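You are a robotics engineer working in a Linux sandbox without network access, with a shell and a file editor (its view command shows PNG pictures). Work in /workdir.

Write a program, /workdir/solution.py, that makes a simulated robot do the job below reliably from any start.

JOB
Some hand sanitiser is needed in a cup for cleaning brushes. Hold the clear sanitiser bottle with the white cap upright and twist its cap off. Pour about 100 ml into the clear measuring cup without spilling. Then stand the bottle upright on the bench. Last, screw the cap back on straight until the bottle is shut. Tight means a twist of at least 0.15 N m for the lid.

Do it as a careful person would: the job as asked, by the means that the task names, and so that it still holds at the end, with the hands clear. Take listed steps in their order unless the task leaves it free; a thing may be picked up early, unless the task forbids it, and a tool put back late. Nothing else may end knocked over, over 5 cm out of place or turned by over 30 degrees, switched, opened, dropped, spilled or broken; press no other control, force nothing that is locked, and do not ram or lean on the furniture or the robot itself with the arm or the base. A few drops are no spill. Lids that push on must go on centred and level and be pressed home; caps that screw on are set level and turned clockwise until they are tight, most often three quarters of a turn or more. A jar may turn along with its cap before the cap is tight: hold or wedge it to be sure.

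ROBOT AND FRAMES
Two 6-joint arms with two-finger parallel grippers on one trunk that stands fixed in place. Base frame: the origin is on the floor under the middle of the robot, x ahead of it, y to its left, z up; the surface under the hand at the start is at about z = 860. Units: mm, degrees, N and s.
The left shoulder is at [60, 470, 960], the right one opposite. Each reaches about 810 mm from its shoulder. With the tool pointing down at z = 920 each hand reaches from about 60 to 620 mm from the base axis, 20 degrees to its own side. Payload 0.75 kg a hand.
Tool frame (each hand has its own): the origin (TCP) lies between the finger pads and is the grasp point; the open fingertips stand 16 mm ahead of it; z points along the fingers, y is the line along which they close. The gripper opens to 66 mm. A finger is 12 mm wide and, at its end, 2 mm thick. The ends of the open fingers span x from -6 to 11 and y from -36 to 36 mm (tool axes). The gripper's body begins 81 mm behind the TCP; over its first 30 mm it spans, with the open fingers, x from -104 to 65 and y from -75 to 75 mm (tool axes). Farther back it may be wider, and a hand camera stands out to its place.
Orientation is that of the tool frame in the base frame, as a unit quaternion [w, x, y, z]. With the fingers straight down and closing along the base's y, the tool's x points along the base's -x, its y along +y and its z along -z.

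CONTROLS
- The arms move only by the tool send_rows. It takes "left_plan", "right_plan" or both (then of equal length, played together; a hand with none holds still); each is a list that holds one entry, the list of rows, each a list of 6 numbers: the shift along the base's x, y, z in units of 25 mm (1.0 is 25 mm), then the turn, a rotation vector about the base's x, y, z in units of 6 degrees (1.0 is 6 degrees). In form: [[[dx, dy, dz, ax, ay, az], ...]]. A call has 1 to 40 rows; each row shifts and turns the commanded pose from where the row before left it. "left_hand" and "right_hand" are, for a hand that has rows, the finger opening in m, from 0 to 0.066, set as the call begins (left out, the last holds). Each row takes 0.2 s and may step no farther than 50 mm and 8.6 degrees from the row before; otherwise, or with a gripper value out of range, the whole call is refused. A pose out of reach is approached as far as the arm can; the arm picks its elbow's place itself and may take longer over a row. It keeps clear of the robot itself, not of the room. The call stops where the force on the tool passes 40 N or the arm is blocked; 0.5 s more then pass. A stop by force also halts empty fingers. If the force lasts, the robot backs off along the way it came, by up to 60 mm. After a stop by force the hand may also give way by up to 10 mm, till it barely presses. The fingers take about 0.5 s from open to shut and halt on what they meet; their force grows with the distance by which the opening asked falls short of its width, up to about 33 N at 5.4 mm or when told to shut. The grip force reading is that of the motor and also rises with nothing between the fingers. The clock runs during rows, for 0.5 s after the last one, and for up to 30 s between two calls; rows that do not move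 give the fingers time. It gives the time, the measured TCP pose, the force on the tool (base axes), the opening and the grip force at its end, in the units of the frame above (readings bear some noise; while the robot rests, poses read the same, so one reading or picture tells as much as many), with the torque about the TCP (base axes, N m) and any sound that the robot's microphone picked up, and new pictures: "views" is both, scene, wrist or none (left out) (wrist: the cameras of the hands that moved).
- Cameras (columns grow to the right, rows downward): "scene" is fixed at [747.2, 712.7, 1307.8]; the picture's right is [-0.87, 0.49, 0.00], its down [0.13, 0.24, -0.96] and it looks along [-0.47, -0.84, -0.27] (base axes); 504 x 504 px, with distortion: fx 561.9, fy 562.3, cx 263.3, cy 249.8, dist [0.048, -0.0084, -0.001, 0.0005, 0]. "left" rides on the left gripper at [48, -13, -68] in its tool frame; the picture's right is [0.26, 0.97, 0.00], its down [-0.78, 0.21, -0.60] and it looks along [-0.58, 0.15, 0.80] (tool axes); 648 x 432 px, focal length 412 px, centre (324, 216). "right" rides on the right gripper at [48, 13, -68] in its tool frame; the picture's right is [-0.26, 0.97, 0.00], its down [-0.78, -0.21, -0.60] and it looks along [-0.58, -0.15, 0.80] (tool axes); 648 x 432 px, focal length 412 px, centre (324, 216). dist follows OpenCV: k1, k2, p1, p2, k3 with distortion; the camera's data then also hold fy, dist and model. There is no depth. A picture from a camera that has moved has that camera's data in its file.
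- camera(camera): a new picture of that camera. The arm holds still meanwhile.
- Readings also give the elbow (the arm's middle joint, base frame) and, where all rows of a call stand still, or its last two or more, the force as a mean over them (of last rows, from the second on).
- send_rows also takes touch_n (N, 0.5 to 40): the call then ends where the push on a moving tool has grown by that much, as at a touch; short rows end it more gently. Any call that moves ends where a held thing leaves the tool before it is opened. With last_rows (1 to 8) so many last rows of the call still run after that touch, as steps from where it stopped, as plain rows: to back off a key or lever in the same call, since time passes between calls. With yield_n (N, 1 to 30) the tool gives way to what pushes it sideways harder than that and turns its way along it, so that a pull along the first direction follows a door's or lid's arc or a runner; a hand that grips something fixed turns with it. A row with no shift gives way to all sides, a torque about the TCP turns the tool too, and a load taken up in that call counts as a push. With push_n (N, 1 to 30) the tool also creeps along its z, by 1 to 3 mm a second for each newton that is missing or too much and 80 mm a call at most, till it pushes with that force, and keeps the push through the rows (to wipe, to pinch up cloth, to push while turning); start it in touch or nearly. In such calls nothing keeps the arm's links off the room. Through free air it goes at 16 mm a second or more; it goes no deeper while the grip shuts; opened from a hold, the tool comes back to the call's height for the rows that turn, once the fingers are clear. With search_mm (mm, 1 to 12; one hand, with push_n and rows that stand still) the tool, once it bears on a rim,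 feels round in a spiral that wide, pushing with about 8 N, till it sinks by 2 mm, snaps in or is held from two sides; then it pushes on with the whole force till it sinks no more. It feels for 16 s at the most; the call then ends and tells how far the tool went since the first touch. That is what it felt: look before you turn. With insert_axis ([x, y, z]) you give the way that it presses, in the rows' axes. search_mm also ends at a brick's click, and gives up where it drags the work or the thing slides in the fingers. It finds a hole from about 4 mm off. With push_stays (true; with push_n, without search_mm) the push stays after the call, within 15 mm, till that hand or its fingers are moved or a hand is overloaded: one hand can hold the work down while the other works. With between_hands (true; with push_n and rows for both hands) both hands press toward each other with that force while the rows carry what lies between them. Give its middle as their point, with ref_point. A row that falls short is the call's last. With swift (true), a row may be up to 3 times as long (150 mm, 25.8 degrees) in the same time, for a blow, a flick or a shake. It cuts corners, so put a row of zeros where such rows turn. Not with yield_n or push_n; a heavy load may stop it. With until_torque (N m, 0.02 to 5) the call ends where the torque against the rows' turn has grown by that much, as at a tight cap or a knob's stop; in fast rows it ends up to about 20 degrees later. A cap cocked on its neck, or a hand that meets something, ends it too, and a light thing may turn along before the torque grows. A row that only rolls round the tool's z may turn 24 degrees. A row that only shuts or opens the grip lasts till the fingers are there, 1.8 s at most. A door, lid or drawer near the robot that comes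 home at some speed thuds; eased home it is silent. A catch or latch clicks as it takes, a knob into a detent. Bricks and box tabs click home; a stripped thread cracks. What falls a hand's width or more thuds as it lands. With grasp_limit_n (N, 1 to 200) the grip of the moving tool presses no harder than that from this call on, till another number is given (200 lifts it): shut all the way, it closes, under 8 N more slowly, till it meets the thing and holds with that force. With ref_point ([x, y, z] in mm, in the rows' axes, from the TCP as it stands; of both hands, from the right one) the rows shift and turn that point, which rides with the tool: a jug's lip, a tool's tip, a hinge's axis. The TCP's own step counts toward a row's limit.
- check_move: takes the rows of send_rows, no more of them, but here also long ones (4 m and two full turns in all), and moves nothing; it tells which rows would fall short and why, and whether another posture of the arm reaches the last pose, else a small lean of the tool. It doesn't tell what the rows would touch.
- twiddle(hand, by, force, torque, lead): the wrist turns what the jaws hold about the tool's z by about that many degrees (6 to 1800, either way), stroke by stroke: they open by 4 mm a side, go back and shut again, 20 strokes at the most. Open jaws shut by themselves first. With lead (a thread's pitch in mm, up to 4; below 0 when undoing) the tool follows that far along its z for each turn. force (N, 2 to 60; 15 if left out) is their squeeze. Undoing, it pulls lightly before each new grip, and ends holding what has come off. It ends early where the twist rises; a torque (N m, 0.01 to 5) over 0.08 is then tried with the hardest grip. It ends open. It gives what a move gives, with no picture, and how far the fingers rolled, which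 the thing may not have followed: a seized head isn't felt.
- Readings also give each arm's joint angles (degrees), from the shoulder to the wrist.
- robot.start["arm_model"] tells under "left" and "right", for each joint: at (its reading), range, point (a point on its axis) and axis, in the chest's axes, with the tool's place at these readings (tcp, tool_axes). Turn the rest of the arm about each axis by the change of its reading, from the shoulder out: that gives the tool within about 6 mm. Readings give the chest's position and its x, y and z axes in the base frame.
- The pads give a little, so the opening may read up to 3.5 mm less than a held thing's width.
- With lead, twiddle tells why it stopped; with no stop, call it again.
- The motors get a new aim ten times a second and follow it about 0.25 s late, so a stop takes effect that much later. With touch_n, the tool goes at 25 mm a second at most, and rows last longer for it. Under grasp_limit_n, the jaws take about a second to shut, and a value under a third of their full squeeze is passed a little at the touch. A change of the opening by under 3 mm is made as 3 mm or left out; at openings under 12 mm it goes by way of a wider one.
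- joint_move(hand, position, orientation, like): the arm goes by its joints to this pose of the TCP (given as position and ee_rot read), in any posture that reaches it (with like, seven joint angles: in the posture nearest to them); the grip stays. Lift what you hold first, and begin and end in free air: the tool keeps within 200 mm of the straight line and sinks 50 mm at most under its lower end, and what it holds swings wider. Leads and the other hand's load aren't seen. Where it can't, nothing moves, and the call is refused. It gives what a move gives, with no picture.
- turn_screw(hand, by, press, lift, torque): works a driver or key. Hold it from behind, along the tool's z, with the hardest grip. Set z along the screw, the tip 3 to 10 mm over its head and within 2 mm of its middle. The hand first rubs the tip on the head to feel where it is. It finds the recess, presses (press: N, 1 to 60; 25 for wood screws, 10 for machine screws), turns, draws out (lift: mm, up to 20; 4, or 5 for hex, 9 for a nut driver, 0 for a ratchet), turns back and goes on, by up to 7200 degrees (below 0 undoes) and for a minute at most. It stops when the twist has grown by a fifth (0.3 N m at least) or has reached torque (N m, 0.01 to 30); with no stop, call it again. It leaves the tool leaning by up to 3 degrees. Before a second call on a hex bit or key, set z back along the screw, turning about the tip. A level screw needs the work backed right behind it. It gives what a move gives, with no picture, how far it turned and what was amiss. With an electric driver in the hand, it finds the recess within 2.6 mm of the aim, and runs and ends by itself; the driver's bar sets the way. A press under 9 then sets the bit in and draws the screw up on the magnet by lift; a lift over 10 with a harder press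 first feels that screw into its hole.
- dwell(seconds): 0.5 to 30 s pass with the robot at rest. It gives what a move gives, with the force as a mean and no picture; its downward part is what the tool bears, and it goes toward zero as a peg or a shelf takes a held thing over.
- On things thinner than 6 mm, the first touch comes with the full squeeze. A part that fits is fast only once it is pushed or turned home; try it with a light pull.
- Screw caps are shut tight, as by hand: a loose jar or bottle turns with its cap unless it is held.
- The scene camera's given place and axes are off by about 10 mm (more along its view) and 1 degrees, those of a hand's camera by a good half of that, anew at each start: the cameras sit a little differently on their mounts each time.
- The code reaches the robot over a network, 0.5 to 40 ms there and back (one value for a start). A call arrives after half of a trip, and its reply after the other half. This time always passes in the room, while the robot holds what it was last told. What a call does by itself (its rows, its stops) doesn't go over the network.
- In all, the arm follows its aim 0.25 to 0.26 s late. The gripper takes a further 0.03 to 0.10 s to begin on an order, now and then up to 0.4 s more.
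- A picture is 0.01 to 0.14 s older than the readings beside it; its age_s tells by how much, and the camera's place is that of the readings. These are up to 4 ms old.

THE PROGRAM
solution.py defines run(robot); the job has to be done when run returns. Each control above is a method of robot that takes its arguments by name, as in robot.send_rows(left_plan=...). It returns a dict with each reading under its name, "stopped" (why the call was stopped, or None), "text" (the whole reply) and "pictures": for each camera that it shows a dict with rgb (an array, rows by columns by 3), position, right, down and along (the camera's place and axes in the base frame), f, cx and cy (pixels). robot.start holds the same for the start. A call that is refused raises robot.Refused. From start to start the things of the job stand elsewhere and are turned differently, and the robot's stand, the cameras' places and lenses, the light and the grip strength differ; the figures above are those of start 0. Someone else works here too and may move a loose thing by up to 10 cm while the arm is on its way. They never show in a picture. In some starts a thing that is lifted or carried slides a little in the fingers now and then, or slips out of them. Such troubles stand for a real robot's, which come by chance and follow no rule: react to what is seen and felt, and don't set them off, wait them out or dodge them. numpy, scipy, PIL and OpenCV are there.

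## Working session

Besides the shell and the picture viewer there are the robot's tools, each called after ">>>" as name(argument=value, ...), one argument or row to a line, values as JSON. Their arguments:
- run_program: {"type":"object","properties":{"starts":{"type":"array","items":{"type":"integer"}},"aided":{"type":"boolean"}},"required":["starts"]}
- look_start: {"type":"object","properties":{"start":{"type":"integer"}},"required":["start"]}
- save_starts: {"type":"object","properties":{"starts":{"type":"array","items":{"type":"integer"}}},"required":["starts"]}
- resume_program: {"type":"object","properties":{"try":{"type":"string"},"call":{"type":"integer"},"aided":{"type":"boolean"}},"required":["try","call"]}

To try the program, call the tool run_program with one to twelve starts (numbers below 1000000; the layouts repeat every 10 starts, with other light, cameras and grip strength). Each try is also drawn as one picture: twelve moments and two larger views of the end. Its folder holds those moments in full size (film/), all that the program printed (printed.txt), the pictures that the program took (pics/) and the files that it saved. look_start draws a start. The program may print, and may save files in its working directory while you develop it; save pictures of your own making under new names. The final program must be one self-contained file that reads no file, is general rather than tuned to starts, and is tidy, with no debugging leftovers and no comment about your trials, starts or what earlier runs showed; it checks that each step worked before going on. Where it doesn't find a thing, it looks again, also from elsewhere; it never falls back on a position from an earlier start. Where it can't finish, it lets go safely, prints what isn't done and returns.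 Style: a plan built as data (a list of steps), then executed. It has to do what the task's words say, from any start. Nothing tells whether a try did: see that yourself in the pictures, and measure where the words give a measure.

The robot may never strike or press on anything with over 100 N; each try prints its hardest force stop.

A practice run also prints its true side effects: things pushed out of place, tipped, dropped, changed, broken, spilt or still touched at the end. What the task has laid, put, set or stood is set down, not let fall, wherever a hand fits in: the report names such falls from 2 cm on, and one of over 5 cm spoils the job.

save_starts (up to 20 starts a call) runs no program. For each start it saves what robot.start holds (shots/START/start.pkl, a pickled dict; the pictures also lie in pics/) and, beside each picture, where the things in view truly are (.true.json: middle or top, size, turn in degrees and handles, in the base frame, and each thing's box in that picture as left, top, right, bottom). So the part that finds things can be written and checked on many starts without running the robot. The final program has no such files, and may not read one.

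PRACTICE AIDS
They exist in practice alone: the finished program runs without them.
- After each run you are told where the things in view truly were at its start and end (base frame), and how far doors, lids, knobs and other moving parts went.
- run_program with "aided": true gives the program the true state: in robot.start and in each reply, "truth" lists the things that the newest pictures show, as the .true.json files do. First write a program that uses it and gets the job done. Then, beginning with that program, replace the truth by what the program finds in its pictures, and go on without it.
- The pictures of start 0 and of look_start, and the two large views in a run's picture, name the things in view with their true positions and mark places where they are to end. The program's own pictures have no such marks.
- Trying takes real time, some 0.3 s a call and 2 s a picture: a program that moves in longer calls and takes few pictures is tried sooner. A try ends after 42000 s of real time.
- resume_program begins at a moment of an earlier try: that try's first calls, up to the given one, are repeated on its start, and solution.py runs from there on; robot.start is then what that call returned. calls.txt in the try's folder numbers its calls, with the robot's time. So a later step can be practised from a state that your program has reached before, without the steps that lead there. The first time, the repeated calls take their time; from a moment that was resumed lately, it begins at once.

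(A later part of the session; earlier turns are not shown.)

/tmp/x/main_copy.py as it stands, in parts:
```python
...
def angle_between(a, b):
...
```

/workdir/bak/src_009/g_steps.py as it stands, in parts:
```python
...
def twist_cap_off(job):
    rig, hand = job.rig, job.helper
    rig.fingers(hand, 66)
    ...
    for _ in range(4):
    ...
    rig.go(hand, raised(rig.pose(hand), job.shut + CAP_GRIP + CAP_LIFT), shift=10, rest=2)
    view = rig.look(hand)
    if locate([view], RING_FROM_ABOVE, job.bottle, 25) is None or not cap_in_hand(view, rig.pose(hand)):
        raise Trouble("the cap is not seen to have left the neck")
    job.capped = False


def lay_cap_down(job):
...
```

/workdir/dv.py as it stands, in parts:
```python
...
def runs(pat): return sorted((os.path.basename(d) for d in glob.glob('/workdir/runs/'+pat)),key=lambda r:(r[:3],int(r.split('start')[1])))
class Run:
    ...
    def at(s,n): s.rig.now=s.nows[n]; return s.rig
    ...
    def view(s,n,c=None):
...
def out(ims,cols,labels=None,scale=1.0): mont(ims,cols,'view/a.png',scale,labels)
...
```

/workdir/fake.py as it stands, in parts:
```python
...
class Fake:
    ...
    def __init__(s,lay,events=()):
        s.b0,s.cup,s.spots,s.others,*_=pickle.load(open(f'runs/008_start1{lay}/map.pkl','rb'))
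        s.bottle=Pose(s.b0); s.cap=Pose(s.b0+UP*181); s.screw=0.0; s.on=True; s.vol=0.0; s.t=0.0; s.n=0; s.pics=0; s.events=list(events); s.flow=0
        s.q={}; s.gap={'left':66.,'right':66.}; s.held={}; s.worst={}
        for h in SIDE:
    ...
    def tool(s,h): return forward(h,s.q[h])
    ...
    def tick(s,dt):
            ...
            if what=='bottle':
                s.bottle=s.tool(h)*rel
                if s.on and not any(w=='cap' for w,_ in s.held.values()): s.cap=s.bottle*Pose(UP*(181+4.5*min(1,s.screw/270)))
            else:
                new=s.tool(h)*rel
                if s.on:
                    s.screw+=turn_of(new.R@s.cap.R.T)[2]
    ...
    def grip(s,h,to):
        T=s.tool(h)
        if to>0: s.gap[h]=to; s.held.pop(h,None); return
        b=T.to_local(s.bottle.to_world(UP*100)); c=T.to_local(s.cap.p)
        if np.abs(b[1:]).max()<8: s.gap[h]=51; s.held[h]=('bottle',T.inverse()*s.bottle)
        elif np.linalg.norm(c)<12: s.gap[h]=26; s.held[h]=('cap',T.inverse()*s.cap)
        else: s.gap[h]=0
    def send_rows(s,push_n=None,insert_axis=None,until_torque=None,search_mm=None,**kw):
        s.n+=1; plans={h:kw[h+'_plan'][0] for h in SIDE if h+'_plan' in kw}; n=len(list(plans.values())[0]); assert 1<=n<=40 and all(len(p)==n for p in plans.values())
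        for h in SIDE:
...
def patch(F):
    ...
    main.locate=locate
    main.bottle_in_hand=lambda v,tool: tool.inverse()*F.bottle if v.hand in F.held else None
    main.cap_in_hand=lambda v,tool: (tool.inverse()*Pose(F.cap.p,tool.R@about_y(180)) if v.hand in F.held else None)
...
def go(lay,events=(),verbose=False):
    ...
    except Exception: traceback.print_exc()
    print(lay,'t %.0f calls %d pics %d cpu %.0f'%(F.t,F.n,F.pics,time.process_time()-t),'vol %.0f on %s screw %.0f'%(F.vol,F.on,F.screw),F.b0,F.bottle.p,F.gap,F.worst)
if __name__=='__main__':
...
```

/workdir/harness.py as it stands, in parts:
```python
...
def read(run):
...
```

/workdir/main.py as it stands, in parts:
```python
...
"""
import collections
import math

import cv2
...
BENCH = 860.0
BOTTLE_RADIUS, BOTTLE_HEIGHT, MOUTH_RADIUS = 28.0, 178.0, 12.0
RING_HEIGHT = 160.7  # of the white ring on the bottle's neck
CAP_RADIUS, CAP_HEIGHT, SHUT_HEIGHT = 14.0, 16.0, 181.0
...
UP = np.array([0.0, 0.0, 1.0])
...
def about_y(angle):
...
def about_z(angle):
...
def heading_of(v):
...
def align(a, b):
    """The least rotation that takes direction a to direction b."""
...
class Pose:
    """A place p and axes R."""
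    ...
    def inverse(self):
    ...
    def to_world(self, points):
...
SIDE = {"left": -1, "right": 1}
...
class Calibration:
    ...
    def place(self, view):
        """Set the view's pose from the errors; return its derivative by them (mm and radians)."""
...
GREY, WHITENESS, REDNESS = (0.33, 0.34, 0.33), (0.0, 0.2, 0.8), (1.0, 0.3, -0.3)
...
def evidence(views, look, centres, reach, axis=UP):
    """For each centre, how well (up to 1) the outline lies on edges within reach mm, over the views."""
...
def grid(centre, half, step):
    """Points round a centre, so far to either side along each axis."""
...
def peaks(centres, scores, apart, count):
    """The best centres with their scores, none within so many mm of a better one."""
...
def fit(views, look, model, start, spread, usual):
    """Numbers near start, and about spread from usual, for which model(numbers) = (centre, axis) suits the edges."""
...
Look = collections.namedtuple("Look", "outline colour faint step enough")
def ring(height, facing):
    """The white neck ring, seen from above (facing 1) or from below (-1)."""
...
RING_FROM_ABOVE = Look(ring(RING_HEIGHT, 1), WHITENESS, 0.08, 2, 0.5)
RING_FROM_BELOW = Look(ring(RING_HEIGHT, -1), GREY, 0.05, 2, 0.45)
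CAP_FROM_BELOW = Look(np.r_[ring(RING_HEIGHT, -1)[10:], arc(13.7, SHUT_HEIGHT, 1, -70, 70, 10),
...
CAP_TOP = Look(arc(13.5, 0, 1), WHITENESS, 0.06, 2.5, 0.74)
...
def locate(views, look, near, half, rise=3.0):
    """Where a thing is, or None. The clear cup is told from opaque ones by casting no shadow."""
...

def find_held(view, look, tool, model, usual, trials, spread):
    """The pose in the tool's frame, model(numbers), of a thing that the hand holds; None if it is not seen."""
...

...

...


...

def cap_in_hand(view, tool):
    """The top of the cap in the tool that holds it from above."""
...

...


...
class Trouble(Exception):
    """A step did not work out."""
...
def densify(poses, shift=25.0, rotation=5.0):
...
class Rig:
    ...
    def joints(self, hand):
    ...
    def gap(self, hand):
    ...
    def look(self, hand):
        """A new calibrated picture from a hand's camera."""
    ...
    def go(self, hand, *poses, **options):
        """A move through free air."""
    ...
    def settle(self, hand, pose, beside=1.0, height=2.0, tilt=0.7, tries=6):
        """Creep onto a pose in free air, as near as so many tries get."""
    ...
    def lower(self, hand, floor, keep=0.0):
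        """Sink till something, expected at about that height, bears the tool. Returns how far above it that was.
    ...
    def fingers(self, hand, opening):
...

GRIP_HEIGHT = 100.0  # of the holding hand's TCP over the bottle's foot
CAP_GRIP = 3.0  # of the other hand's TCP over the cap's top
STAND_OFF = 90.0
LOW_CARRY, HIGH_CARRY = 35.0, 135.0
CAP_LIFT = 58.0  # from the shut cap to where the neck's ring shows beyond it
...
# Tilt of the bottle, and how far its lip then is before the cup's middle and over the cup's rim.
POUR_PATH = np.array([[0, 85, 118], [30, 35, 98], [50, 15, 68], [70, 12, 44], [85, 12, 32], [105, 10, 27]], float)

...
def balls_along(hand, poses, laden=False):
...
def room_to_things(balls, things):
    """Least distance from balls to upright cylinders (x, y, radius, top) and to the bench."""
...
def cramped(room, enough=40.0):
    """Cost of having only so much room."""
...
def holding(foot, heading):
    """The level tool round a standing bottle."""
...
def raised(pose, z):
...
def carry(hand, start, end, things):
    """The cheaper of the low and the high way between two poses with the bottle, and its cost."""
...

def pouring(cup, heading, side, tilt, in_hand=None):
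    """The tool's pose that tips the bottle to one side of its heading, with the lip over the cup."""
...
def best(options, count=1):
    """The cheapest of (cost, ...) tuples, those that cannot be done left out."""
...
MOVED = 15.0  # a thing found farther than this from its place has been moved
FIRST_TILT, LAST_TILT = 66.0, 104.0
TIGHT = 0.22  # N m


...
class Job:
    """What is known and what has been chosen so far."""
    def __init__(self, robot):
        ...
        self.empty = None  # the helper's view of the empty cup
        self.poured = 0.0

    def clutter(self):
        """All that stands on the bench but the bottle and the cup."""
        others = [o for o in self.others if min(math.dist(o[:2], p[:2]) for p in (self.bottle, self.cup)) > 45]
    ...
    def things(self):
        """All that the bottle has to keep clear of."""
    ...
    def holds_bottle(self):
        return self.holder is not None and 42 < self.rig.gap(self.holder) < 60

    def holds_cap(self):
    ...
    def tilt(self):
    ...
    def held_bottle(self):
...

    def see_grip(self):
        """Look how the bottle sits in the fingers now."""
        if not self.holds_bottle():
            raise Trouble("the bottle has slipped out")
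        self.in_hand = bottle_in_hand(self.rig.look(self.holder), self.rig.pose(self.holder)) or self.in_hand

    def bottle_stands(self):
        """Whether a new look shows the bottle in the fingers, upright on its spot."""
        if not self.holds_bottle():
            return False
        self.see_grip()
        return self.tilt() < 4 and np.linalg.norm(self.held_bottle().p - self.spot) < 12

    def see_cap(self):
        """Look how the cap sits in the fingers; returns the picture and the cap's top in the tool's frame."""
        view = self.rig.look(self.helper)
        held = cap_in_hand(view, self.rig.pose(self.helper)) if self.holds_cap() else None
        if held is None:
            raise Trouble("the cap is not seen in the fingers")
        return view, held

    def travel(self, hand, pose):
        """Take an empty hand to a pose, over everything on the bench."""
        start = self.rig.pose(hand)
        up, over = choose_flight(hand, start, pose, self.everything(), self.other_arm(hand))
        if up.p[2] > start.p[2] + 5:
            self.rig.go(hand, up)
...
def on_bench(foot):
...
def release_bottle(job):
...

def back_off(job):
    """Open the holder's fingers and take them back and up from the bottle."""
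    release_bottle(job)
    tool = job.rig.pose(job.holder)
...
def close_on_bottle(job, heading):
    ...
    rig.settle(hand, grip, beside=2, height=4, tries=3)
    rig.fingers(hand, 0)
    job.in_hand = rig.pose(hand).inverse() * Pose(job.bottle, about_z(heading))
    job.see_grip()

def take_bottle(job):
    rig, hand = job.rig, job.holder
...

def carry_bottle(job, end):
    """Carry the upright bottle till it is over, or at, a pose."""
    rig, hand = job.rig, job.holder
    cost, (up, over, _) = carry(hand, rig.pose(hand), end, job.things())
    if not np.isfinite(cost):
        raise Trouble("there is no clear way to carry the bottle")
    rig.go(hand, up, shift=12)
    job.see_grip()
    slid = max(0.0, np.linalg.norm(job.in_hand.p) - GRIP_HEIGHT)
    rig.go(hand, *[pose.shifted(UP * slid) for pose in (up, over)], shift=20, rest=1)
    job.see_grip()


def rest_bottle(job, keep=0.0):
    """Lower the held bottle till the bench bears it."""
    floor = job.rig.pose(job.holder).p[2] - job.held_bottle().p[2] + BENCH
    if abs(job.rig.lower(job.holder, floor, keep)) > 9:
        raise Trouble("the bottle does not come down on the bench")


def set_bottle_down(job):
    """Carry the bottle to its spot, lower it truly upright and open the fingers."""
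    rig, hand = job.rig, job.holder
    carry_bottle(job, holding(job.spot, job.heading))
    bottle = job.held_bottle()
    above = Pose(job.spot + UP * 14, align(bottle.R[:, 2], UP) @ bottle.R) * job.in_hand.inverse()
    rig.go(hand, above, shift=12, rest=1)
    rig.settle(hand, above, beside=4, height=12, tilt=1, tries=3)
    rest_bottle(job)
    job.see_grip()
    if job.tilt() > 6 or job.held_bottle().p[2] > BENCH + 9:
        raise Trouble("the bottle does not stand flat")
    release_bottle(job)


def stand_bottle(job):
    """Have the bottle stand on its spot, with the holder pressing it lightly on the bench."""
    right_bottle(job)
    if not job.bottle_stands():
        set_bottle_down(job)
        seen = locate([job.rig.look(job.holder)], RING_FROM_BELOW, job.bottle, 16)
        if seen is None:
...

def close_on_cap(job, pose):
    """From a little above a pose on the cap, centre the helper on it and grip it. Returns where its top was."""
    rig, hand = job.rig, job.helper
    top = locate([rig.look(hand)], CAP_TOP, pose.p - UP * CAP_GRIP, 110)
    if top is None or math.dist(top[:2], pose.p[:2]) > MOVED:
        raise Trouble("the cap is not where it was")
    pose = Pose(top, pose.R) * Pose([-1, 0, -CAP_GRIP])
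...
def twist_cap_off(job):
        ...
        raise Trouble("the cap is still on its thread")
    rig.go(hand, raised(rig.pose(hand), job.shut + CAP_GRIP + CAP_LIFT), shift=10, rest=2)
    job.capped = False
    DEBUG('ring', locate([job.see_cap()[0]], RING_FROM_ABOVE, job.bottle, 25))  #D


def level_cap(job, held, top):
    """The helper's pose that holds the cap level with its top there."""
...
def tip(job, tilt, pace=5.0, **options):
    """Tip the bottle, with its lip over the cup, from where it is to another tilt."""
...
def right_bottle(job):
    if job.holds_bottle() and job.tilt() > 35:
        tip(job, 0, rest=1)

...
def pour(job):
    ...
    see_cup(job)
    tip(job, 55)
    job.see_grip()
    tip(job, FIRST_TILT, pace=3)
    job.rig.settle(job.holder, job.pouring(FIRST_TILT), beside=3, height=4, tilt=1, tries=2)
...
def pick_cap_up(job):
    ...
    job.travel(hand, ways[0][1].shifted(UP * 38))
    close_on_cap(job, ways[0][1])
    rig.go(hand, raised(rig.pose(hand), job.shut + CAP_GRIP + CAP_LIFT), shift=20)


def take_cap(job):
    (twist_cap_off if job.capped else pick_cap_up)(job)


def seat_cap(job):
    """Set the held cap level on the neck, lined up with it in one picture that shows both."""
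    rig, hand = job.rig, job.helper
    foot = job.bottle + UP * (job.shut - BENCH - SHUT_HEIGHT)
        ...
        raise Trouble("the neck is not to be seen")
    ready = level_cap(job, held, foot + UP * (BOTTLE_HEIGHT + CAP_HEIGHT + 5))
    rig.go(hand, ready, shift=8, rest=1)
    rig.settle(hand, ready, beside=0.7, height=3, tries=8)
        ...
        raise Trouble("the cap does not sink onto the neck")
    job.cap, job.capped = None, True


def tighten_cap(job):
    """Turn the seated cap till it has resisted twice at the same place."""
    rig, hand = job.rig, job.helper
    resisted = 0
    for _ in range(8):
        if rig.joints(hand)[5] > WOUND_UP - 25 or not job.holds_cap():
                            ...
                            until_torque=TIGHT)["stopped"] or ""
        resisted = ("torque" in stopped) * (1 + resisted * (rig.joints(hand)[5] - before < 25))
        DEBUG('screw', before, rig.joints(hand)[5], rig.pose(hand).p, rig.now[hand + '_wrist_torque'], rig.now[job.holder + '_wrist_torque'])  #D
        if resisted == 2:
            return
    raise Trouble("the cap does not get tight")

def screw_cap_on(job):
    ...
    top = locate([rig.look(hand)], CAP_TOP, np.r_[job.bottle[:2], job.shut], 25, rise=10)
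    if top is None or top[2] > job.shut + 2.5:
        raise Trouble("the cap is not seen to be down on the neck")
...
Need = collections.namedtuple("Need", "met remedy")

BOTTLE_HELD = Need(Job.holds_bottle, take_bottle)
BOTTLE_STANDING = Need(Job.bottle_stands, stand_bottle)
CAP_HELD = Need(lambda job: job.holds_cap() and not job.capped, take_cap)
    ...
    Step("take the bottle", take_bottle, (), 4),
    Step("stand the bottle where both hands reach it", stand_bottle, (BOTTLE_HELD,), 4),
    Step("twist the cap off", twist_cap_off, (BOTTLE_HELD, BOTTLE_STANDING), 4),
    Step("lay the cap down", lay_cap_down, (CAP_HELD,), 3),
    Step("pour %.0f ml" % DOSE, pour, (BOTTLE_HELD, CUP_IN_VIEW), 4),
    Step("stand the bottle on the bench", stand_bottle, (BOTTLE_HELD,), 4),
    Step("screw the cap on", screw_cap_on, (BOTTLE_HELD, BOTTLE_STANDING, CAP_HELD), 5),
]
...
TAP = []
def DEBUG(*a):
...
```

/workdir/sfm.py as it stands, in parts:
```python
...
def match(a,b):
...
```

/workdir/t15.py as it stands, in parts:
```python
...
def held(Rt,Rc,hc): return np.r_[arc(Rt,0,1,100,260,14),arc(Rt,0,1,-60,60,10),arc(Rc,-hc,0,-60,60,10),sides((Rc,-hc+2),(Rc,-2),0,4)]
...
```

```bash
cd /workdir && python3 - <<'E'
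import re
def sub(f,a,b,count=1):
    s=open(f).read(); assert a in s,(f,a); open(f,'w').write(s.replace(a,b,count))
sub('src/0_head.py','import collections\n','import collections\nimport itertools\n')
# ---- finding
f='src/d_find.py'
sub(f,'RING_FROM_BELOW = Look(ring(RING_HEIGHT, -1), GREY, 0.05, 2, 0.45)','RING_FROM_BELOW = Look(ring(RING_HEIGHT, -1), GREY, 0.05, 2, 0.35)')
s=open(f).read()
a=s.index('def find_held'); b=s.index('def cap_in_hand')
s=s[:a]+'''def find_held(view, look, tool, model, usual, trials, spread, before=None):
    """The pose in the tool's frame, model(numbers), of a thing that the hand holds; None if it is not seen.

    It takes more evidence to find it far from the pose that it had before.
    """
    def placed(numbers):
        pose = tool * model(numbers)
        return pose.p, pose.R[:, 2]

    def score(several, reach):
        centres, axes = np.array([placed(numbers) for numbers in several]).swapaxes(0, 1)
        height = look.outline[:, 1].mean()
        jump = np.linalg.norm(centres + axes * height - (tool * before).to_world(UP * height), axis=1) if before else 0
        return evidence([view], look, centres, reach * look.step, axes) - 0.25 * np.minimum(jump / 9, 1) ** 2

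    fits = [fit([view], look, placed, numbers, spread, usual) for _, numbers in peaks(trials, score(trials, 0.6), 3, 4)]
    scores = score(fits, 0.4)
    DEBUG('held %.2f' % scores.max(), fits[np.argmax(scores)])  #D
    return model(fits[np.argmax(scores)]) if scores.max() > look.enough else None


def bottle_in_hand(view, tool, before):
    """The bottle's foot in the tool that holds it; it may have slid and swivelled between the pads."""
    def model(numbers):
        height, swivel, sideways, ahead = numbers
        return Pose([0, sideways, ahead], about_y(swivel - 90)) * Pose(-UP * height)

    trials = np.insert(grid([118, 0, 0], [27, 24, 3], 1.5), 3, 0, 1)
    return find_held(view, RING_FROM_BELOW, tool, model, [GRIP_HEIGHT, 0, 0, 0], trials, [15, 6, 3, 3], before)


'''+s[b:]
open(f,'w').write(s)
# ---- planning
f='src/f_plan.py'
sub(f,'GRIP_HEIGHT = 100.0','GRIP_HEIGHT = 103.0')
sub(f,'LOW_CARRY, HIGH_CARRY = 35.0, 135.0','LOW_CARRY, HIGH_CARRY = 25.0, 135.0  # of the bottle\'s foot over the bench')
sub(f,'[[0, 85, 118], [30, 35, 98]','[[0, 85, 108], [30, 35, 97]')
sub(f,'''def pouring(cup, heading, side, tilt, in_hand=None):''','''def choose_rest(hand, foot, heading, things):
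    """The nearest place with room to put the held bottle down."""
    options = best((cramped(room_to_things(balls_along(hand, [holding(spot, heading)], laden=True), things), 20)
                    + np.linalg.norm(spot - foot) / 5, spot) for spot in grid(foot, [80, 80, 0], 20))
    if not options:
        raise Trouble("there is no room to put the bottle down")
    return options[0][1]


def pouring(cup, heading, side, tilt, in_hand=None):''')
# ---- steps
f='src/g_steps.py'
sub(f,'''FIRST_TILT, LAST_TILT = 66.0, 104.0
TIGHT = 0.22  # N m
''','''STRETCH = 70.0  # how far the bottle is carried between two looks at the grip
BODY_GAP = 42.0  # fingers that close farther than this are not on the bottle's body
FIRST_TILT, LAST_TILT = 66.0, 104.0
TIGHT = 0.22  # N m
LEAST_TURN = 200.0  # a cap that resists sooner is cocked

# Where the neck is taken to be, from where its ring is seen (in the helper's tool); one for each try.
SEAT_AIMS = ((1.3, 0, 0), (1.3, 0, 0), (2.3, 0, 0), (0.3, 0, 0), (1.3, -1, 0), (1.3, 1, 0))
''')
sub(f,'''        self.poured = 0.0

''','''        self.poured = 0.0
        self.seat_aims = itertools.cycle(SEAT_AIMS)

''')
sub(f,'''        return self.holder is not None and 42 < self.rig.gap(self.holder) < 60
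''','''        return self.in_hand is not None and 15 < self.rig.gap(self.holder) < 60

    def grips_bottle(self):
        """Whether the bottle is held and has neither slid nor swivelled far."""
        return self.holds_bottle() and self.in_hand.p[0] < GRIP_HEIGHT + 9 and abs(self.in_hand.R[2, 2]) < 0.2
''')
s=open(f).read()
a=s.index('    def see_grip'); b=s.index('    def see_cap')
s=s[:a]+'''    def see_grip(self):
        """Look how the bottle sits in the fingers now."""
        rig, hand = self.rig, self.holder
        if not self.holds_bottle():
            raise Trouble("the bottle has slipped out")
        if rig.gap(hand) < BODY_GAP:
            self.in_hand = Pose([RING_HEIGHT - 7, 0, 0], about_y(-90))  # it hangs by its ring
        else:
            self.in_hand = bottle_in_hand(rig.look(hand), rig.pose(hand), self.in_hand) or self.in_hand

    def check_grip(self):
        self.see_grip()
        if not self.grips_bottle():
            raise Trouble("the bottle has slid in the fingers")

    def stands_on(self, spot):
        """Whether the last look at the grip showed the bottle upright on a spot."""
        foot = self.held_bottle().p
        return (self.rig.gap(self.holder) > BODY_GAP and self.tilt() < 4
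                and math.dist(foot[:2], spot[:2]) < 12 and foot[2] < BENCH + 6)

    def bottle_stands(self):
        self.see_grip()
        return self.stands_on(self.spot)

'''+s[b:]
a=s.index('    rig.fingers(hand, 0)\n    job.in_hand'); b=s.index('def take_bottle')
s=s[:a]+'''    if not BODY_GAP < rig.fingers(hand, 0) < 60:
        raise Trouble("the fingers have missed the bottle")
    job.in_hand = rig.pose(hand).inverse() * Pose(job.bottle, about_z(heading))
    job.see_grip()


'''+s[b:]
s=s.replace('''    back_off(job)
    before = job.bottle
''','''    back_off(job)
    before, job.watching = job.bottle, False
''')
a=s.index('def carry_bottle'); b=s.index('def close_on_cap')
s=s[:a]+'''def carry_bottle(job, end):
    """Lift the bottle a little and carry it upright till it is over a pose, checking the grip all the way."""
    rig, hand = job.rig, job.holder
    cost, (up, over, _) = carry(hand, rig.pose(hand), end, job.things())
    if not np.isfinite(cost):
        raise Trouble("there is no clear way to carry the bottle")
    lifted = raised(rig.pose(hand), BENCH + GRIP_HEIGHT + LOW_CARRY)
    for pose in [lifted] + densify([lifted, up, over], STRETCH, 25):
        rig.go(hand, pose, shift=16, rest=1)
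        job.check_grip()


def rest_bottle(job, keep=0.0):
    """Lower the held bottle till the bench bears it."""
    floor = job.rig.pose(job.holder).p[2] - job.held_bottle().p[2] + BENCH
    if abs(job.rig.lower(job.holder, floor, keep)) > 9:
        raise Trouble("the bottle does not come down on the bench")


def set_bottle_down(job, spot):
    """Lower the bottle, truly upright, on a spot about under it and open the fingers."""
    rig, hand = job.rig, job.holder
    if not job.stands_on(spot):
        bottle = job.held_bottle()
        above = Pose(spot + UP * 12, align(bottle.R[:, 2], UP) @ bottle.R) * job.in_hand.inverse()
        rig.go(hand, raised(above, rig.pose(hand).p[2] - 20), above, shift=12, rest=1)
        rig.settle(hand, above, beside=4, height=12, tilt=1, tries=3)
        rest_bottle(job)
        job.see_grip()
        if job.tilt() > 6 or job.held_bottle().p[2] > BENCH + 9:
            raise Trouble("the bottle does not stand flat")
    release_bottle(job)


def set_bottle_down_here(job):
    right_bottle(job)
    job.see_grip()
    spot = on_bench(job.held_bottle().p)
    if not job.stands_on(spot):
        spot = choose_rest(job.holder, spot, heading_of(job.rig.pose(job.holder).R[:, 2]), job.things())
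    set_bottle_down(job, spot)


def close_again(job, heading):
    """Grip the bottle that stands between the open fingers."""
    seen = locate([job.rig.look(job.holder)], RING_FROM_BELOW, job.bottle, 16)
    job.bottle = job.bottle if seen is None else on_bench(seen)
    close_on_bottle(job, heading)


def grip_bottle(job):
    """Take the bottle; one that has slid in the fingers is first put down."""
    if job.holds_bottle():
        set_bottle_down_here(job)
        close_again(job, heading_of(job.rig.pose(job.holder).R[:, 2]))
    else:
        take_bottle(job)


def stand_bottle(job):
    """Have the bottle stand on its spot, with the holder pressing it lightly on the bench."""
    right_bottle(job)
    if not job.bottle_stands():
        carry_bottle(job, holding(job.spot, job.heading))
        set_bottle_down(job, job.spot)
        close_again(job, job.heading)
    rest_bottle(job, keep=6)


'''+s[b:]
open(f,'w').write(s)
sub(f,'''    top = locate([rig.look(hand)], CAP_TOP, pose.p - UP * CAP_GRIP, 110)
    if top is None or math.dist(top[:2], pose.p[:2]) > MOVED:
''','''    view = rig.look(hand)
    top = locate([view], CAP_TOP, pose.p - UP * CAP_GRIP, 110)
    if top is None or math.dist(top[:2], pose.p[:2]) > MOVED:
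        if job.cap is None and job.shut and locate([view], RING_FROM_ABOVE, job.bottle, 25) is not None:
            job.capped, job.cap = False, job.bottle + UP * CAP_HEIGHT  # the neck is bare: seek it round the bottle
''')
sub(f,'''    rig.go(hand, raised(rig.pose(hand), job.shut + CAP_GRIP + CAP_LIFT), shift=10, rest=2)
    job.capped = False
    DEBUG('ring', locate([job.see_cap()[0]], RING_FROM_ABOVE, job.bottle, 25))  #D
''','''    job.capped = False
    rig.go(hand, raised(rig.pose(hand), job.shut + CAP_GRIP + CAP_LIFT), shift=10)
''')
sub(f,'''    if job.holds_bottle() and job.tilt() > 35:
''','''    if job.holds_bottle() and abs(job.rig.pose(job.holder).R[2, 1]) > 0.3:
''')
sub(f,'''    tip(job, 55)
    job.see_grip()
''','''    for tilt in (28, 55):
        tip(job, tilt, rest=1)
        job.check_grip()
''')
sub(f,'''    close_on_cap(job, ways[0][1])
''','''    close_on_cap(job, ways[0][1])
    job.cap = None
''')
sub(f,'''def take_cap(job):
    (twist_cap_off if job.capped else pick_cap_up)(job)
''','''def take_cap(job):
    """Get the cap into the helper's fingers, off the bottle unless it is known to lie on the bench."""
    if job.cap is not None:
        pick_cap_up(job)
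    elif job.capped or not job.holds_cap():
        twist_cap_off(job)
''')
sub(f,'''    ready = level_cap(job, held, foot + UP * (BOTTLE_HEIGHT + CAP_HEIGHT + 5))
''','''    mouth = foot + over.R @ next(job.seat_aims) + UP * BOTTLE_HEIGHT
    ready = level_cap(job, held, mouth + UP * (CAP_HEIGHT + 5))
''')
sub(f,'''    job.cap, job.capped = None, True
''','''    job.capped = True
''')
sub(f,'''    """Turn the seated cap till it has resisted twice at the same place."""
    rig, hand = job.rig, job.helper
    resisted = 0
''','''    """Turn the seated cap till it has resisted twice at the same place. Returns how far it has turned."""
    rig, hand = job.rig, job.helper
    resisted = turned = 0
''')
sub(f,'''        resisted = ("torque" in stopped) * (1 + resisted * (rig.joints(hand)[5] - before < 25))
''','''        stroke = rig.joints(hand)[5] - before
        resisted, turned = ("torque" in stopped) * (1 + resisted * (stroke < 25)), turned + stroke
''')
sub(f,'''        if resisted == 2:
            return
''','''        if resisted == 2:
            return turned
''')
sub(f,'''    tighten_cap(job)
    rig.fingers''','''    if tighten_cap(job) < LEAST_TURN:
        raise Trouble("the cap sits cocked")
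    rig.fingers''')
sub(f,'top[2] > job.shut + 2.5','top[2] > job.shut + 6')
sub(f,'''    right_bottle(job)
    if job.holds_bottle() and not job.bottle_stands():
        set_bottle_down(job)
    back_off(job)''','''    if job.holds_bottle():
        set_bottle_down_here(job)
    back_off(job)''')
f='src/h_run.py'
sub(f,'Need(Job.holds_bottle, take_bottle)','Need(Job.grips_bottle, grip_bottle)')
sub(f,'stand_bottle, (BOTTLE_HELD,), 4)','stand_bottle, (BOTTLE_HELD,), 6)',2)
sub(f,'twist_cap_off, (BOTTLE_HELD, BOTTLE_STANDING), 4)','take_cap, (BOTTLE_HELD, BOTTLE_STANDING), 5)')
sub(f,'lay_cap_down, (CAP_HELD,), 3)','lay_cap_down, (CAP_HELD,), 5)')
sub(f,'CUP_IN_VIEW), 4)','CUP_IN_VIEW), 6)')
sub(f,'CAP_HELD), 5)','CAP_HELD), 8)')
E
python3 build.py
cat > t30.py <<'E'
"""replay the in-hand measurement over logged runs with the prior"""
import sys,re,io,contextlib
from dv import *
import main
from multiprocessing import Pool
def one(name):
    R=Run(name); O=open(f'runs/{name}/out.txt').read().split('\n'); s=name[-2:]+' '; before=None
    class T: n=0;t=0
    main.TAP[:]=[T]
    for l in O:
        m=re.match(r'(\d+) t\d+ held ([\d.]+) \[ *([\d.]+)',l)
        if m and float(m[3])>80:
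            n=int(m[1]); v=R.view(n); rig=R.at(n); tool=rig.pose(v.hand)
            if any(kw.get(v.hand+'_hand')==0 for _,kw,_ in R.L[n-1:n]): before=Pose([tool.p[2]-860,0,0],about_y(-90))
            b=io.StringIO()
            with contextlib.redirect_stdout(b): h=main.bottle_in_hand(v,tool,before)
            w=re.findall(r'[-\d.]+',b.getvalue().split('held')[1]); before=h or before
            s+=f'{n}:{w[0][1:]} {float(w[1]):.0f}/{float(w[2]):.0f}{"" if h else "!"} '
    return s
if __name__=='__main__':
    for s in Pool(5).map(one,runs(sys.argv[1])): print(s)
E
nproc; python3 t30.py '010_*'
```

```text
2
20 34:.78 98/1 35:.80 98/1 37:.79 97/1 39:.73 97/2 44:.72 97/2 49:.71 102/0 52:.73 101/1 76:.76 101/2 78:.72 102/1 81:.77 102/2 146:.67 102/1 148:.72 102/1 150:.63 101/2 155:.65 101/2 160:.77 100/1 163:.72 100/1 186:.64 100/3 214:.69 100/2 
21 36:.79 95/0 37:.81 95/0 39:.81 94/1 41:.73 94/1 47:.69 94/4 54:.68 96/1 59:.79 97/2 83:.77 96/1 85:.77 96/2 88:.72 97/1 137:.73 98/0 139:.77 96/1 141:.70 97/1 147:.75 96/4 154:.75 99/2 159:.75 99/3 180:.77 99/3 198:.80 99/3 
22 33:.54 94/2 34:.67 94/1 36:.66 95/1 38:.76 95/1 44:.64 94/5 51:.78 94/-0 56:.74 94/2 80:.48 116/-2 82:.56 114/-8 85:.32 105/-3! 139:.69 114/-7 141:.66 114/-7 143:.68 114/-8 149:.74 114/-10 155:.69 97/0 160:.76 97/2 187:.73 97/4 
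23 33:.77 97/1 34:.80 97/1 36:.79 96/1 38:.79 96/1 43:.66 96/2 48:.69 98/2 51:.77 98/2 76:.81 98/3 78:.81 98/3 81:.31 97/2! 132:.74 98/3 134:.74 98/2 136:.74 98/3 141:.75 98/4 147:.73 94/1 152:.78 95/2 178:.77 94/3 
24 33:.66 95/0 34:.69 95/0 37:.73 95/1 61:.62 96/1 63:.71 95/2 66:.74 95/1 125:.69 96/2 127:.71 95/2 129:.65 95/2 134:.63 95/3 140:.52 98/2 145:.61 98/4 167:.77 98/2 182:.77 98/2 199:.68 98/3 
25 33:.71 96/0 34:.74 96/0 36:.74 96/-0 38:.72 96/0 44:.69 96/1 50:.68 102/1 53:.69 101/2 77:.77 101/2 79:.77 101/2 82:.71 102/1 134:.58 102/2 136:.58 102/2 138:.57 101/2 143:.65 101/3 148:.78 96/-0 151:.82 96/0 175:.86 96/1 184:.85 96/1 193:.86 96/1 210:.69 96/2 
26 33:.77 99/-1 34:.77 98/-0 36:.78 98/-0 38:.77 98/-0 43:.77 98/0 49:.78 100/0 52:.79 100/0 77:.77 100/1 79:.77 100/1 82:.46 103/-3 144:.71 103/-2 146:.76 102/-3 148:.53 101/-4 153:.76 103/-3 159:.73 100/1 162:.77 100/1 197:.79 100/1 
27 33:.61 98/0 34:.62 97/0 36:.60 97/-0 38:.76 97/-0 43:.72 97/1 48:.70 97/0 53:.71 97/2 80:.76 97/1 82:.78 97/1 85:.79 98/0 137:.66 96/1 139:.67 96/1 141:.56 97/1 147:.66 97/2 153:.72 99/1 158:.80 99/3 196:.68 99/3 
28 34:.76 96/-0 35:.78 96/-0 37:.78 96/-0 39:.78 96/-0 44:.78 96/0 49:.79 101/-0 52:.79 101/-0 79:.79 101/1 81:.79 101/0 84:.67 102/0 148:.79 101/0 150:.72 101/0 152:.79 100/1 157:.80 100/2 162:.78 98/1 165:.79 98/1 205:.77 97/0 
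29 33:.51 96/0 34:.54 96/0 36:.56 96/0 38:.55 96/1 44:.37 98/3 61:.42 94/1 62:.43 94/1 65:.49 93/1 90:.49 121/-0 
```

```bash
cd /workdir && python3 - <<'E'
s=open('fake.py').read()
s=s.replace("main.bottle_in_hand=lambda v,tool: tool","main.bottle_in_hand=lambda v,tool,before: tool")
s=s.replace("""                s.bottle=s.tool(h)*rel
""","""                s.bottle=s.tool(h)*rel
                if s.slip>0 and s.bottle.p[2]>BENCH:
                    d=min(s.slip,(s.bottle.p[2]-BENCH)/max(0.3,s.bottle.R[2,2])); s.slip-=d; rel=rel*Pose(-UP*d); s.held[h]=(what,rel); s.bottle=s.tool(h)*rel
                    if rel.p[0]>145: s.gap[h]=22; s.slip=0; s.held[h]=(what,Pose([154,0,0],rel.R))
""")
s=s.replace("s.flow=0\n","s.flow=0; s.slip=0\n",1)
s=s.replace("        if to>0: s.gap[h]=to; s.held.pop(h,None); return","""        if to>0:
            s.gap[h]=to; what=s.held.pop(h,[0])[0]
            if what=='bottle':
                s.slip=0
                if s.bottle.p[2]>BENCH+7 or s.bottle.R[2,2]<0.99: print('  !! bottle let go',s.n,s.bottle.p,s.bottle.R[:,2])
                s.bottle=Pose(on_bench(s.bottle.p),align(s.bottle.R[:,2],UP)@s.bottle.R)
            return""")
s=s.replace("""if __name__=='__main__':
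    for a in sys.argv[1:] or '0123456789': go(int(a[0]),verbose='v' in a)""","""def holds(s,w): return any(x==w for x,_ in s.held.values())
def tilt(s): return angle_between(s.bottle.R[:,2],UP)
def slip(when,mm):
    def e(s):
        if holds(s,'bottle') and when(s): s.slip=mm; return True
    return e
def drop_cap(when,onneck=False):
    def e(s):
        if holds(s,'cap') and when(s):
            h=[h for h in s.held if s.held[h][0]=='cap'][0]; s.held.pop(h); s.gap[h]=0
            if onneck: s.cap=Pose(s.bottle.p+UP*185.5); s.on=True; s.screw=270
            else: s.cap=Pose(min(s.spots,key=lambda p:np.linalg.norm(p-s.bottle.p-[-20,90*SIDE[h]*-1,0]))+UP*16)
            return True
    return e
def move(what,when):
    def e(s):
        if when(s):
            p={'cup':s.cup,'bottle':s.bottle.p,'cap':s.cap.p}[what]; others=[x for x in (s.cup,s.bottle.p,s.cap.p) if x is not p]
            c=[q for q in s.spots if 60<math.dist(q[:2],p[:2])<100 and min(math.dist(q[:2],o[:2]) for o in others if math.dist(o[:2],p[:2])>5)>110 and q[0]>300]
            if not c: print('   no place'); return True
            q=c[np.random.RandomState(s.n+int(p[0])).randint(len(c))]
            if what=='cup': s.cup=q.copy()
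            if what=='bottle': s.bottle=Pose(q); s.cap=Pose(q+UP*181)
            if what=='cap': s.cap=Pose(q+UP*16)
            return True
    return e
EV={'a':lambda:slip(lambda s:s.bottle.p[2]>865,22),'b':lambda:slip(lambda s:not s.on and s.bottle.p[2]>865,500),'c':lambda:slip(lambda s:tilt(s)>15,500),'d':lambda:slip(lambda s:tilt(s)>40,20),
 'e':lambda:slip(lambda s:s.vol>80 and tilt(s)<10,500),'f':lambda:drop_cap(lambda s:not s.on and s.cap.p[2]>1080),'g':lambda:drop_cap(lambda s:s.vol>80 and s.cap.p[2]>1050),'h':lambda:drop_cap(lambda s:s.vol>80 and math.dist(s.cap.p[:2],s.bottle.p[:2])<5 and s.cap.p[2]<1065,True),
 'i':lambda:move('bottle',lambda s:s.n>20),'j':lambda:move('bottle',lambda s:s.n>25),'k':lambda:move('cup',lambda s:s.n>25),'l':lambda:move('cup',lambda s:not s.on and s.bottle.p[2]>870),'m':lambda:move('cap',lambda s:s.vol>80),'n':lambda:slip(lambda s:tilt(s)>35,500)}
if __name__=='__main__':
    for a in sys.argv[1:] or '0123456789':
        print(a,end=': '); go(int(a[0]),[EV[c]() for c in a if c in EV],verbose='v' in a)""")
s=s.replace("F.b0,F.bottle.p,F.gap,F.worst)","F.bottle.p,{k:v[0] for k,v in F.worst.items()})")
open('fake.py','w').write(s)
E
time python3 fake.py 2>&1 | grep -v "^All steps" | paste - - | cut -c1-200
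```

```text
0: The cup reads 97 ml of the 100 wanted.	0 t 208 calls 196 pics 77 cpu 3 vol 97 on True screw -2 [300.   99.9 860. ] {'things': 2, 'arms': 21, 'bench': -5, 'bottle': -28}
1: The cup reads 97 ml of the 100 wanted.	1 t 212 calls 204 pics 81 cpu 3 vol 97 on True screw -2 [330.   99.9 860. ] {'things': 2, 'arms': 21, 'bench': -5, 'bottle': -28}
2: The cup reads 97 ml of the 100 wanted.	2 t 211 calls 203 pics 80 cpu 2 vol 97 on True screw -2 [330.   99.9 860. ] {'things': 2, 'arms': 21, 'bench': -5, 'bottle': -28}
3: The cup reads 97 ml of the 100 wanted.	3 t 207 calls 196 pics 77 cpu 3 vol 97 on True screw -2 [359.9 129.9 860. ] {'things': 2, 'arms': 21, 'bench': -5, 'bottle': -28}
4: The cup reads 97 ml of the 100 wanted.	4 t 192 calls 177 pics 69 cpu 3 vol 97 on True screw -2 [ 360.  -109.9  860. ] {'things': 2, 'arms': 21, 'bench': -5, 'bottle': -28}
5:   !! joints 63 right [  39.7   -3.    83.3    0.1   97.7 -158.7] [  42.5   10.9  112.3    0.    57.4 -158.4]	  !! joints 63 right [  36.8   -5.7   86.4    0.1   97.3 -159.2] [  39.8    8.5  115.7  
  !! joints 63 right [  33.6   -8.2   89.2    0.    97.  -160. ] [  36.9    6.3  118.9    0.    55.4 -159.2]	Trying to pour 100 ml: the level in the cup cannot be read.
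Trying to pour 100 ml: the level in the cup cannot be read.	Trying to pour 100 ml: the level in the cup cannot be read.
Trying to pour 100 ml: the level in the cup cannot be read.	Trying to pour 100 ml: the level in the cup cannot be read.
Trying to pour 100 ml: the level in the cup cannot be read.	The cup reads 0 ml of the 100 wanted.
Not done: pour 100 ml; stand the bottle on the bench; screw the cap on.	5 t 402 calls 546 pics 260 cpu 3 vol 0 on True screw 251 [299.7  98.8 860. ] {'things': 2, 'arms': -49, 'bench': -5, 'bottle': -
6: The cup reads 97 ml of the 100 wanted.	6 t 217 calls 207 pics 82 cpu 2 vol 97 on True screw -2 [ 360.  -109.9  860. ] {'things': 2, 'arms': 21, 'bench': -5, 'bottle': -28}
7: The cup reads 97 ml of the 100 wanted.	7 t 213 calls 203 pics 80 cpu 2 vol 97 on True screw -2 [300.   69.9 860. ] {'things': 2, 'arms': 21, 'bench': -5, 'bottle': -28}
8: The cup reads 97 ml of the 100 wanted.	8 t 216 calls 205 pics 81 cpu 2 vol 97 on True screw -2 [ 359.9 -109.9  860. ] {'things': 2, 'arms': 21, 'bench': -5, 'bottle': -28}
9: The cup reads 97 ml of the 100 wanted.	9 t 207 calls 196 pics 77 cpu 3 vol 97 on True screw -2 [ 360.  -109.9  860. ] {'things': 2, 'arms': 21, 'bench': -5, 'bottle': -28}
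real	0m26.526s
user	0m26.346s
sys	0m0.070s
```

```bash
cd /workdir && time python3 fake.py 0a 9b 2b 1c 3d 6e 4f 5g 7h 8n 2>&1 | cut -c1-200
```

```text
0a: Trying to stand the bottle where both hands reach it: the bottle has slid in the fingers.
The cup reads 97 ml of the 100 wanted.
All steps are done.
0 t 213 calls 205 pics 82 cpu 3 vol 97 on True screw -2 [300.   99.9 860. ] {'things': 2, 'arms': 21, 'bench': -5, 'bottle': -28}
9b: Trying to pour 100 ml: the bottle has slid in the fingers.
The cup reads 97 ml of the 100 wanted.
All steps are done.
9 t 212 calls 204 pics 81 cpu 3 vol 97 on True screw -2 [ 360.  -109.9  860. ] {'things': 2, 'arms': 21, 'bench': -5, 'bottle': -28}
2b: Trying to pour 100 ml: the bottle has slid in the fingers.
The cup reads 97 ml of the 100 wanted.
All steps are done.
2 t 217 calls 211 pics 84 cpu 2 vol 97 on True screw -2 [330.   99.9 860. ] {'things': 2, 'arms': 21, 'bench': -5, 'bottle': -28}
1c: Trying to pour 100 ml: the bottle has slid in the fingers.
The cup reads 97 ml of the 100 wanted.
All steps are done.
1 t 229 calls 222 pics 87 cpu 3 vol 97 on True screw -2 [330.   99.9 860. ] {'things': 2, 'arms': 21, 'bench': -5, 'bottle': -28}
3d: Trying to pour 100 ml: the bottle has slid in the fingers.
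The cup reads 97 ml of the 100 wanted.
All steps are done.
3 t 226 calls 219 pics 87 cpu 3 vol 97 on True screw -2 [359.9 129.9 860. ] {'things': -2, 'arms': 21, 'bench': -5, 'bottle': -28}
6e: Trying to stand the bottle on the bench: the bottle has slid in the fingers.
The cup reads 97 ml of the 100 wanted.
All steps are done.
6 t 222 calls 216 pics 87 cpu 2 vol 97 on True screw -2 [ 359.8 -110.   860. ] {'things': 2, 'arms': 21, 'bench': -5, 'bottle': -28}
4f: Trying to lay the cap down: the cap is not where it was.
Trying to lay the cap down: it is not to be seen near (369, -108).
Trying to lay the cap down: it is not to be seen near (369, -108).
Trying to lay the cap down: it is not to be seen near (369, -108).
Trying to lay the cap down: it is not to be seen near (369, -108).
The cup reads 0 ml of the 100 wanted.
Not done: lay the cap down; pour 100 ml; stand the bottle on the bench; screw the cap on.
4 t 89 calls 62 pics 21 cpu 2 vol 0 on False screw 320 [ 369.1 -108.1  860. ] {'things': 79, 'arms': 22, 'bench': -5, 'bottle': -28}
5g:   !! joints 63 right [  39.7   -3.    83.3    0.1   97.7 -158.7] [  42.5   10.9  112.3    0.    57.4 -158.4]
  !! joints 63 right [  36.8   -5.7   86.4    0.1   97.3 -159.2] [  39.8    8.5  115.7    0.    56.3 -158.7]
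  !! joints 63 right [  33.6   -8.2   89.2    0.    97.  -160. ] [  36.9    6.3  118.9    0.    55.4 -159.2]
Trying to pour 100 ml: the level in the cup cannot be read.
Trying to pour 100 ml: the level in the cup cannot be read.
Trying to pour 100 ml: the level in the cup cannot be read.
Trying to pour 100 ml: the level in the cup cannot be read.
Trying to pour 100 ml: the level in the cup cannot be read.
Trying to pour 100 ml: the level in the cup cannot be read.
The cup reads 0 ml of the 100 wanted.
Not done: pour 100 ml; stand the bottle on the bench; screw the cap on.
5 t 402 calls 546 pics 260 cpu 3 vol 0 on True screw 251 [299.7  98.8 860. ] {'things': 2, 'arms': -49, 'bench': -5, 'bottle': -33}
7h: Trying to screw the cap on: the cap does not sink onto the neck.
The cup reads 97 ml of the 100 wanted.
All steps are done.
7 t 241 calls 222 pics 83 cpu 2 vol 97 on True screw -2 [300.   69.9 860. ] {'things': 2, 'arms': 11, 'bench': -5, 'bottle': -28}
8n: Trying to pour 100 ml: the bottle has slid in the fingers.
The cup reads 97 ml of the 100 wanted.
All steps are done.
8 t 236 calls 225 pics 88 cpu 2 vol 97 on True screw -2 [ 359.8 -110.   860. ] {'things': -3, 'arms': 21, 'bench': -5, 'bottle': -28}
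real	0m26.630s
user	0m26.471s
sys	0m0.068s
```

```bash
cd /workdir && python3 fake.py 5v 2>&1 | sed -n 12,34p | cut -c1-160; grep -n "elif np.linalg.norm(new.p" fake.py
```

```text
51 t58 lower left 5.0 -0.0 -> 0.0 lag 5.0 0
52 t59 STEP twist the cap off
58 t66 settle right [ 0.  0. -0.  0. -0. -0.]
61 t77 lifted 22.0
62 t79 STEP lay the cap down
  !! joints 63 right [  39.7   -3.    83.3    0.1   97.7 -158.7] [  42.5   10.9  112.3    0.    57.4 -158.4]
  !! joints 63 right [  36.8   -5.7   86.4    0.1   97.3 -159.2] [  39.8    8.5  115.7    0.    56.3 -158.7]
  !! joints 63 right [  33.6   -8.2   89.2    0.    97.  -160. ] [  36.9    6.3  118.9    0.    55.4 -159.2]
64 t83 settle right [ 4.4  3.4 13.   1.3 -1.9 -0. ]
65 t84 settle right [-1.8 -0.8 13.  -0.9  1.4 -0. ]
66 t85 lower right 5.0 -0.0 -> 0.0 lag 5.0 0
70 t88 STEP pour 100 ml
70 t88 pour -50.786808382364256 1 [ 445.3 -191.2  993.5] [-18.8  61.5 -76.6]
90 t107 settle left [-0.1  0.1  0.4 -0.  -0.  -0. ]
93 t108 dose 67.3 67.3 None 0.0 [-13.2 -10.8 154. ]
95 t109 dose 68.6 68.6 None 0.0 [-12.8 -10.5 152.3]
97 t110 dose 69.9 69.9 None 0.0 [-12.5 -10.2 150.6]
99 t111 dose 71.2 71.2 None 0.0 [-12.3 -10.1 148.8]
101 t112 dose 72.5 72.5 None 0.0 [-12.2  -9.8 148.3]
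103 t113 dose 73.8 73.8 None 0.0 [-11.9  -9.6 147.4]
105 t114 dose 75.1 75.1 None 0.0 [-11.7  -9.5 146.5]
107 t115 dose 76.4 76.4 None 0.0 [-11.5  -9.4 145.5]
109 t117 dose 77.7 77.7 None 0.0 [-11.3  -9.2 144.6]
41:                elif np.linalg.norm(new.p-s.bottle.to_world(UP*185.5))<3: s.on=True; s.screw=270
```

```bash
cd /workdir && cat > t31.py <<'E'
import fake
from main import *
def tr(s):
    if 59<=s.n<=63: print(s.n,s.on,round(s.screw),s.cap.p-s.bottle.p,s.q['right'])
    if s.n>63: raise SystemExit
fake.go(5,[tr])
E
python3 t31.py | tail -45 | cut -c1-120
```

```text
60 True 232 [ -0.3  -2.4 184.7] [ 53.1  17.5  68.8   0.   93.1 -72. ]
60 True 240 [ -0.3  -2.5 184.9] [ 53.1  17.4  68.9   0.   93.  -80. ]
60 True 248 [ -0.2  -2.5 185. ] [ 53.1  17.3  69.    0.   92.9 -88. ]
60 True 256 [ -0.3  -2.5 185.1] [ 53.1  17.2  69.2   0.   92.8 -96. ]
60 True 264 [ -0.3  -2.5 185.3] [  53.1   17.1   69.3    0.    92.6 -104. ]
60 True 272 [ -0.4  -2.6 185.4] [  53.1   16.9   69.5    0.    92.4 -112. ]
60 False 280 [ -0.5  -2.6 195.7] [  53.1   16.9   67.6    0.    94.2 -120. ]
60 False 280 [ -0.5  -2.5 195.9] [  53.1   16.9   67.5    0.    94.3 -128. ]
60 False 280 [ -0.6  -2.4 196. ] [  53.1   16.9   67.5    0.    94.3 -136. ]
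60 False 280 [ -0.6  -2.2 196.2] [  53.1   16.9   67.5    0.    94.3 -144. ]
60 False 280 [ -0.6  -2.1 196.3] [  53.1   16.9   67.5    0.    94.4 -152. ]
60 True 270 [  0.5  -0.4 186.3] [  53.1   18.2   67.4    0.    94.4 -160. ]
60 True 270 [  0.5  -0.4 186.3] [  53.1   18.2   67.4    0.    94.4 -160. ]
61 True 270 [  0.5  -0.4 191.8] [  53.1   18.3   66.2    0.    95.5 -160. ]
61 True 270 [  0.5  -0.4 197.3] [  53.1   18.4   65.     0.    96.6 -160. ]
61 True 270 [  0.5  -0.4 202.8] [  53.1   18.6   63.7    0.    97.8 -160. ]
61 True 270 [  0.5  -0.4 208.3] [  53.1   18.8   62.3    0.    98.9 -160. ]
61 True 270 [  0.5  -0.4 208.3] [  53.1   18.8   62.3    0.    98.9 -160. ]
61 True 270 [  0.5  -0.4 208.3] [  53.1   18.8   62.3    0.    98.9 -160. ]
62 True 270 [  0.5  -0.4 216. ] [  53.1   19.1   60.3    0.   100.6 -160. ]
62 True 270 [  0.5  -0.4 223.7] [  53.1   19.5   58.3    0.   102.3 -160. ]
62 True 270 [  0.5  -0.4 231.3] [  53.1   19.9   56.1    0.   104.  -160. ]
62 True 270 [  0.5  -0.4 239. ] [  53.1   20.5   53.7    0.   105.8 -160. ]
62 True 270 [  0.5  -0.4 239. ] [  53.1   20.5   53.7    0.   105.8 -160. ]
63 True 268 [  0.4 -22.8 239. ] [  51.3   16.    60.5    0.   103.5 -159.4]
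63 True 265 [  0.4 -45.3  16. ] [  49.4   18.6  100.5    0.    60.8 -158.9]
63 True 263 [ -0.6 -68.8  16. ] [  47.3   16.   104.6    0.    60.  -158.5]
63 True 260 [ -0.8 -91.3  16. ] [  45.    13.4  108.6    0.    58.6 -158.4]
63 True 258 [  -1.  -113.7   16. ] [  42.5   10.9  112.3    0.    57.4 -158.4]
  !! joints 63 right [  39.7   -3.    83.3    0.1   97.7 -158.7] [  42.5   10.9  112.3    0.    57.4 -158.4]
63 True 255 [  -1.2 -136.2   16. ] [  39.8    8.5  115.7    0.    56.3 -158.7]
  !! joints 63 right [  36.8   -5.7   86.4    0.1   97.3 -159.2] [  39.8    8.5  115.7    0.    56.3 -158.7]
63 True 253 [  -1.3 -158.6   16. ] [  36.9    6.3  118.9    0.    55.4 -159.2]
  !! joints 63 right [  33.6   -8.2   89.2    0.    97.  -160. ] [  36.9    6.3  118.9    0.    55.4 -159.2]
63 True 251 [  -1.5 -181.1   16. ] [  33.8    4.1  121.8    0.    54.7 -159.9]
63 True 251 [  -1.8 -181.3   16. ] [  33.8    4.1  121.8    0.    54.7 -159.9]
63 True 251 [  -2.1 -181.5   16. ] [  33.8    4.   121.9    0.    54.7 -159.9]
63 True 251 [  -1.1 -180.8   16. ] [  33.8    5.2  120.3    0.    56.7 -159.9]
63 True 251 [  -2.  -181.4   16. ] [  33.8    5.   120.6    0.    56.7 -159.9]
63 True 251 [  -2.9 -182.    16. ] [  33.8    4.9  120.8    0.    56.6 -159.9]
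63 True 251 [  -3.9 -182.6   16. ] [  33.8    4.7  121.1    0.    56.6 -159.9]
63 True 251 [  -4.8 -183.3   16. ] [  33.8    4.5  121.3    0.    56.5 -159.9]
63 True 251 [  -5.7 -183.9   16. ] [  33.8    4.3  121.5    0.    56.4 -159.9]
63 True 251 [  -5.7 -183.9   16. ] [  33.8    4.3  121.5    0.    56.4 -159.9]
63 True 251 [  -5.7 -183.9   16. ] [  33.8    4.3  121.5    0.    56.4 -159.9]
```

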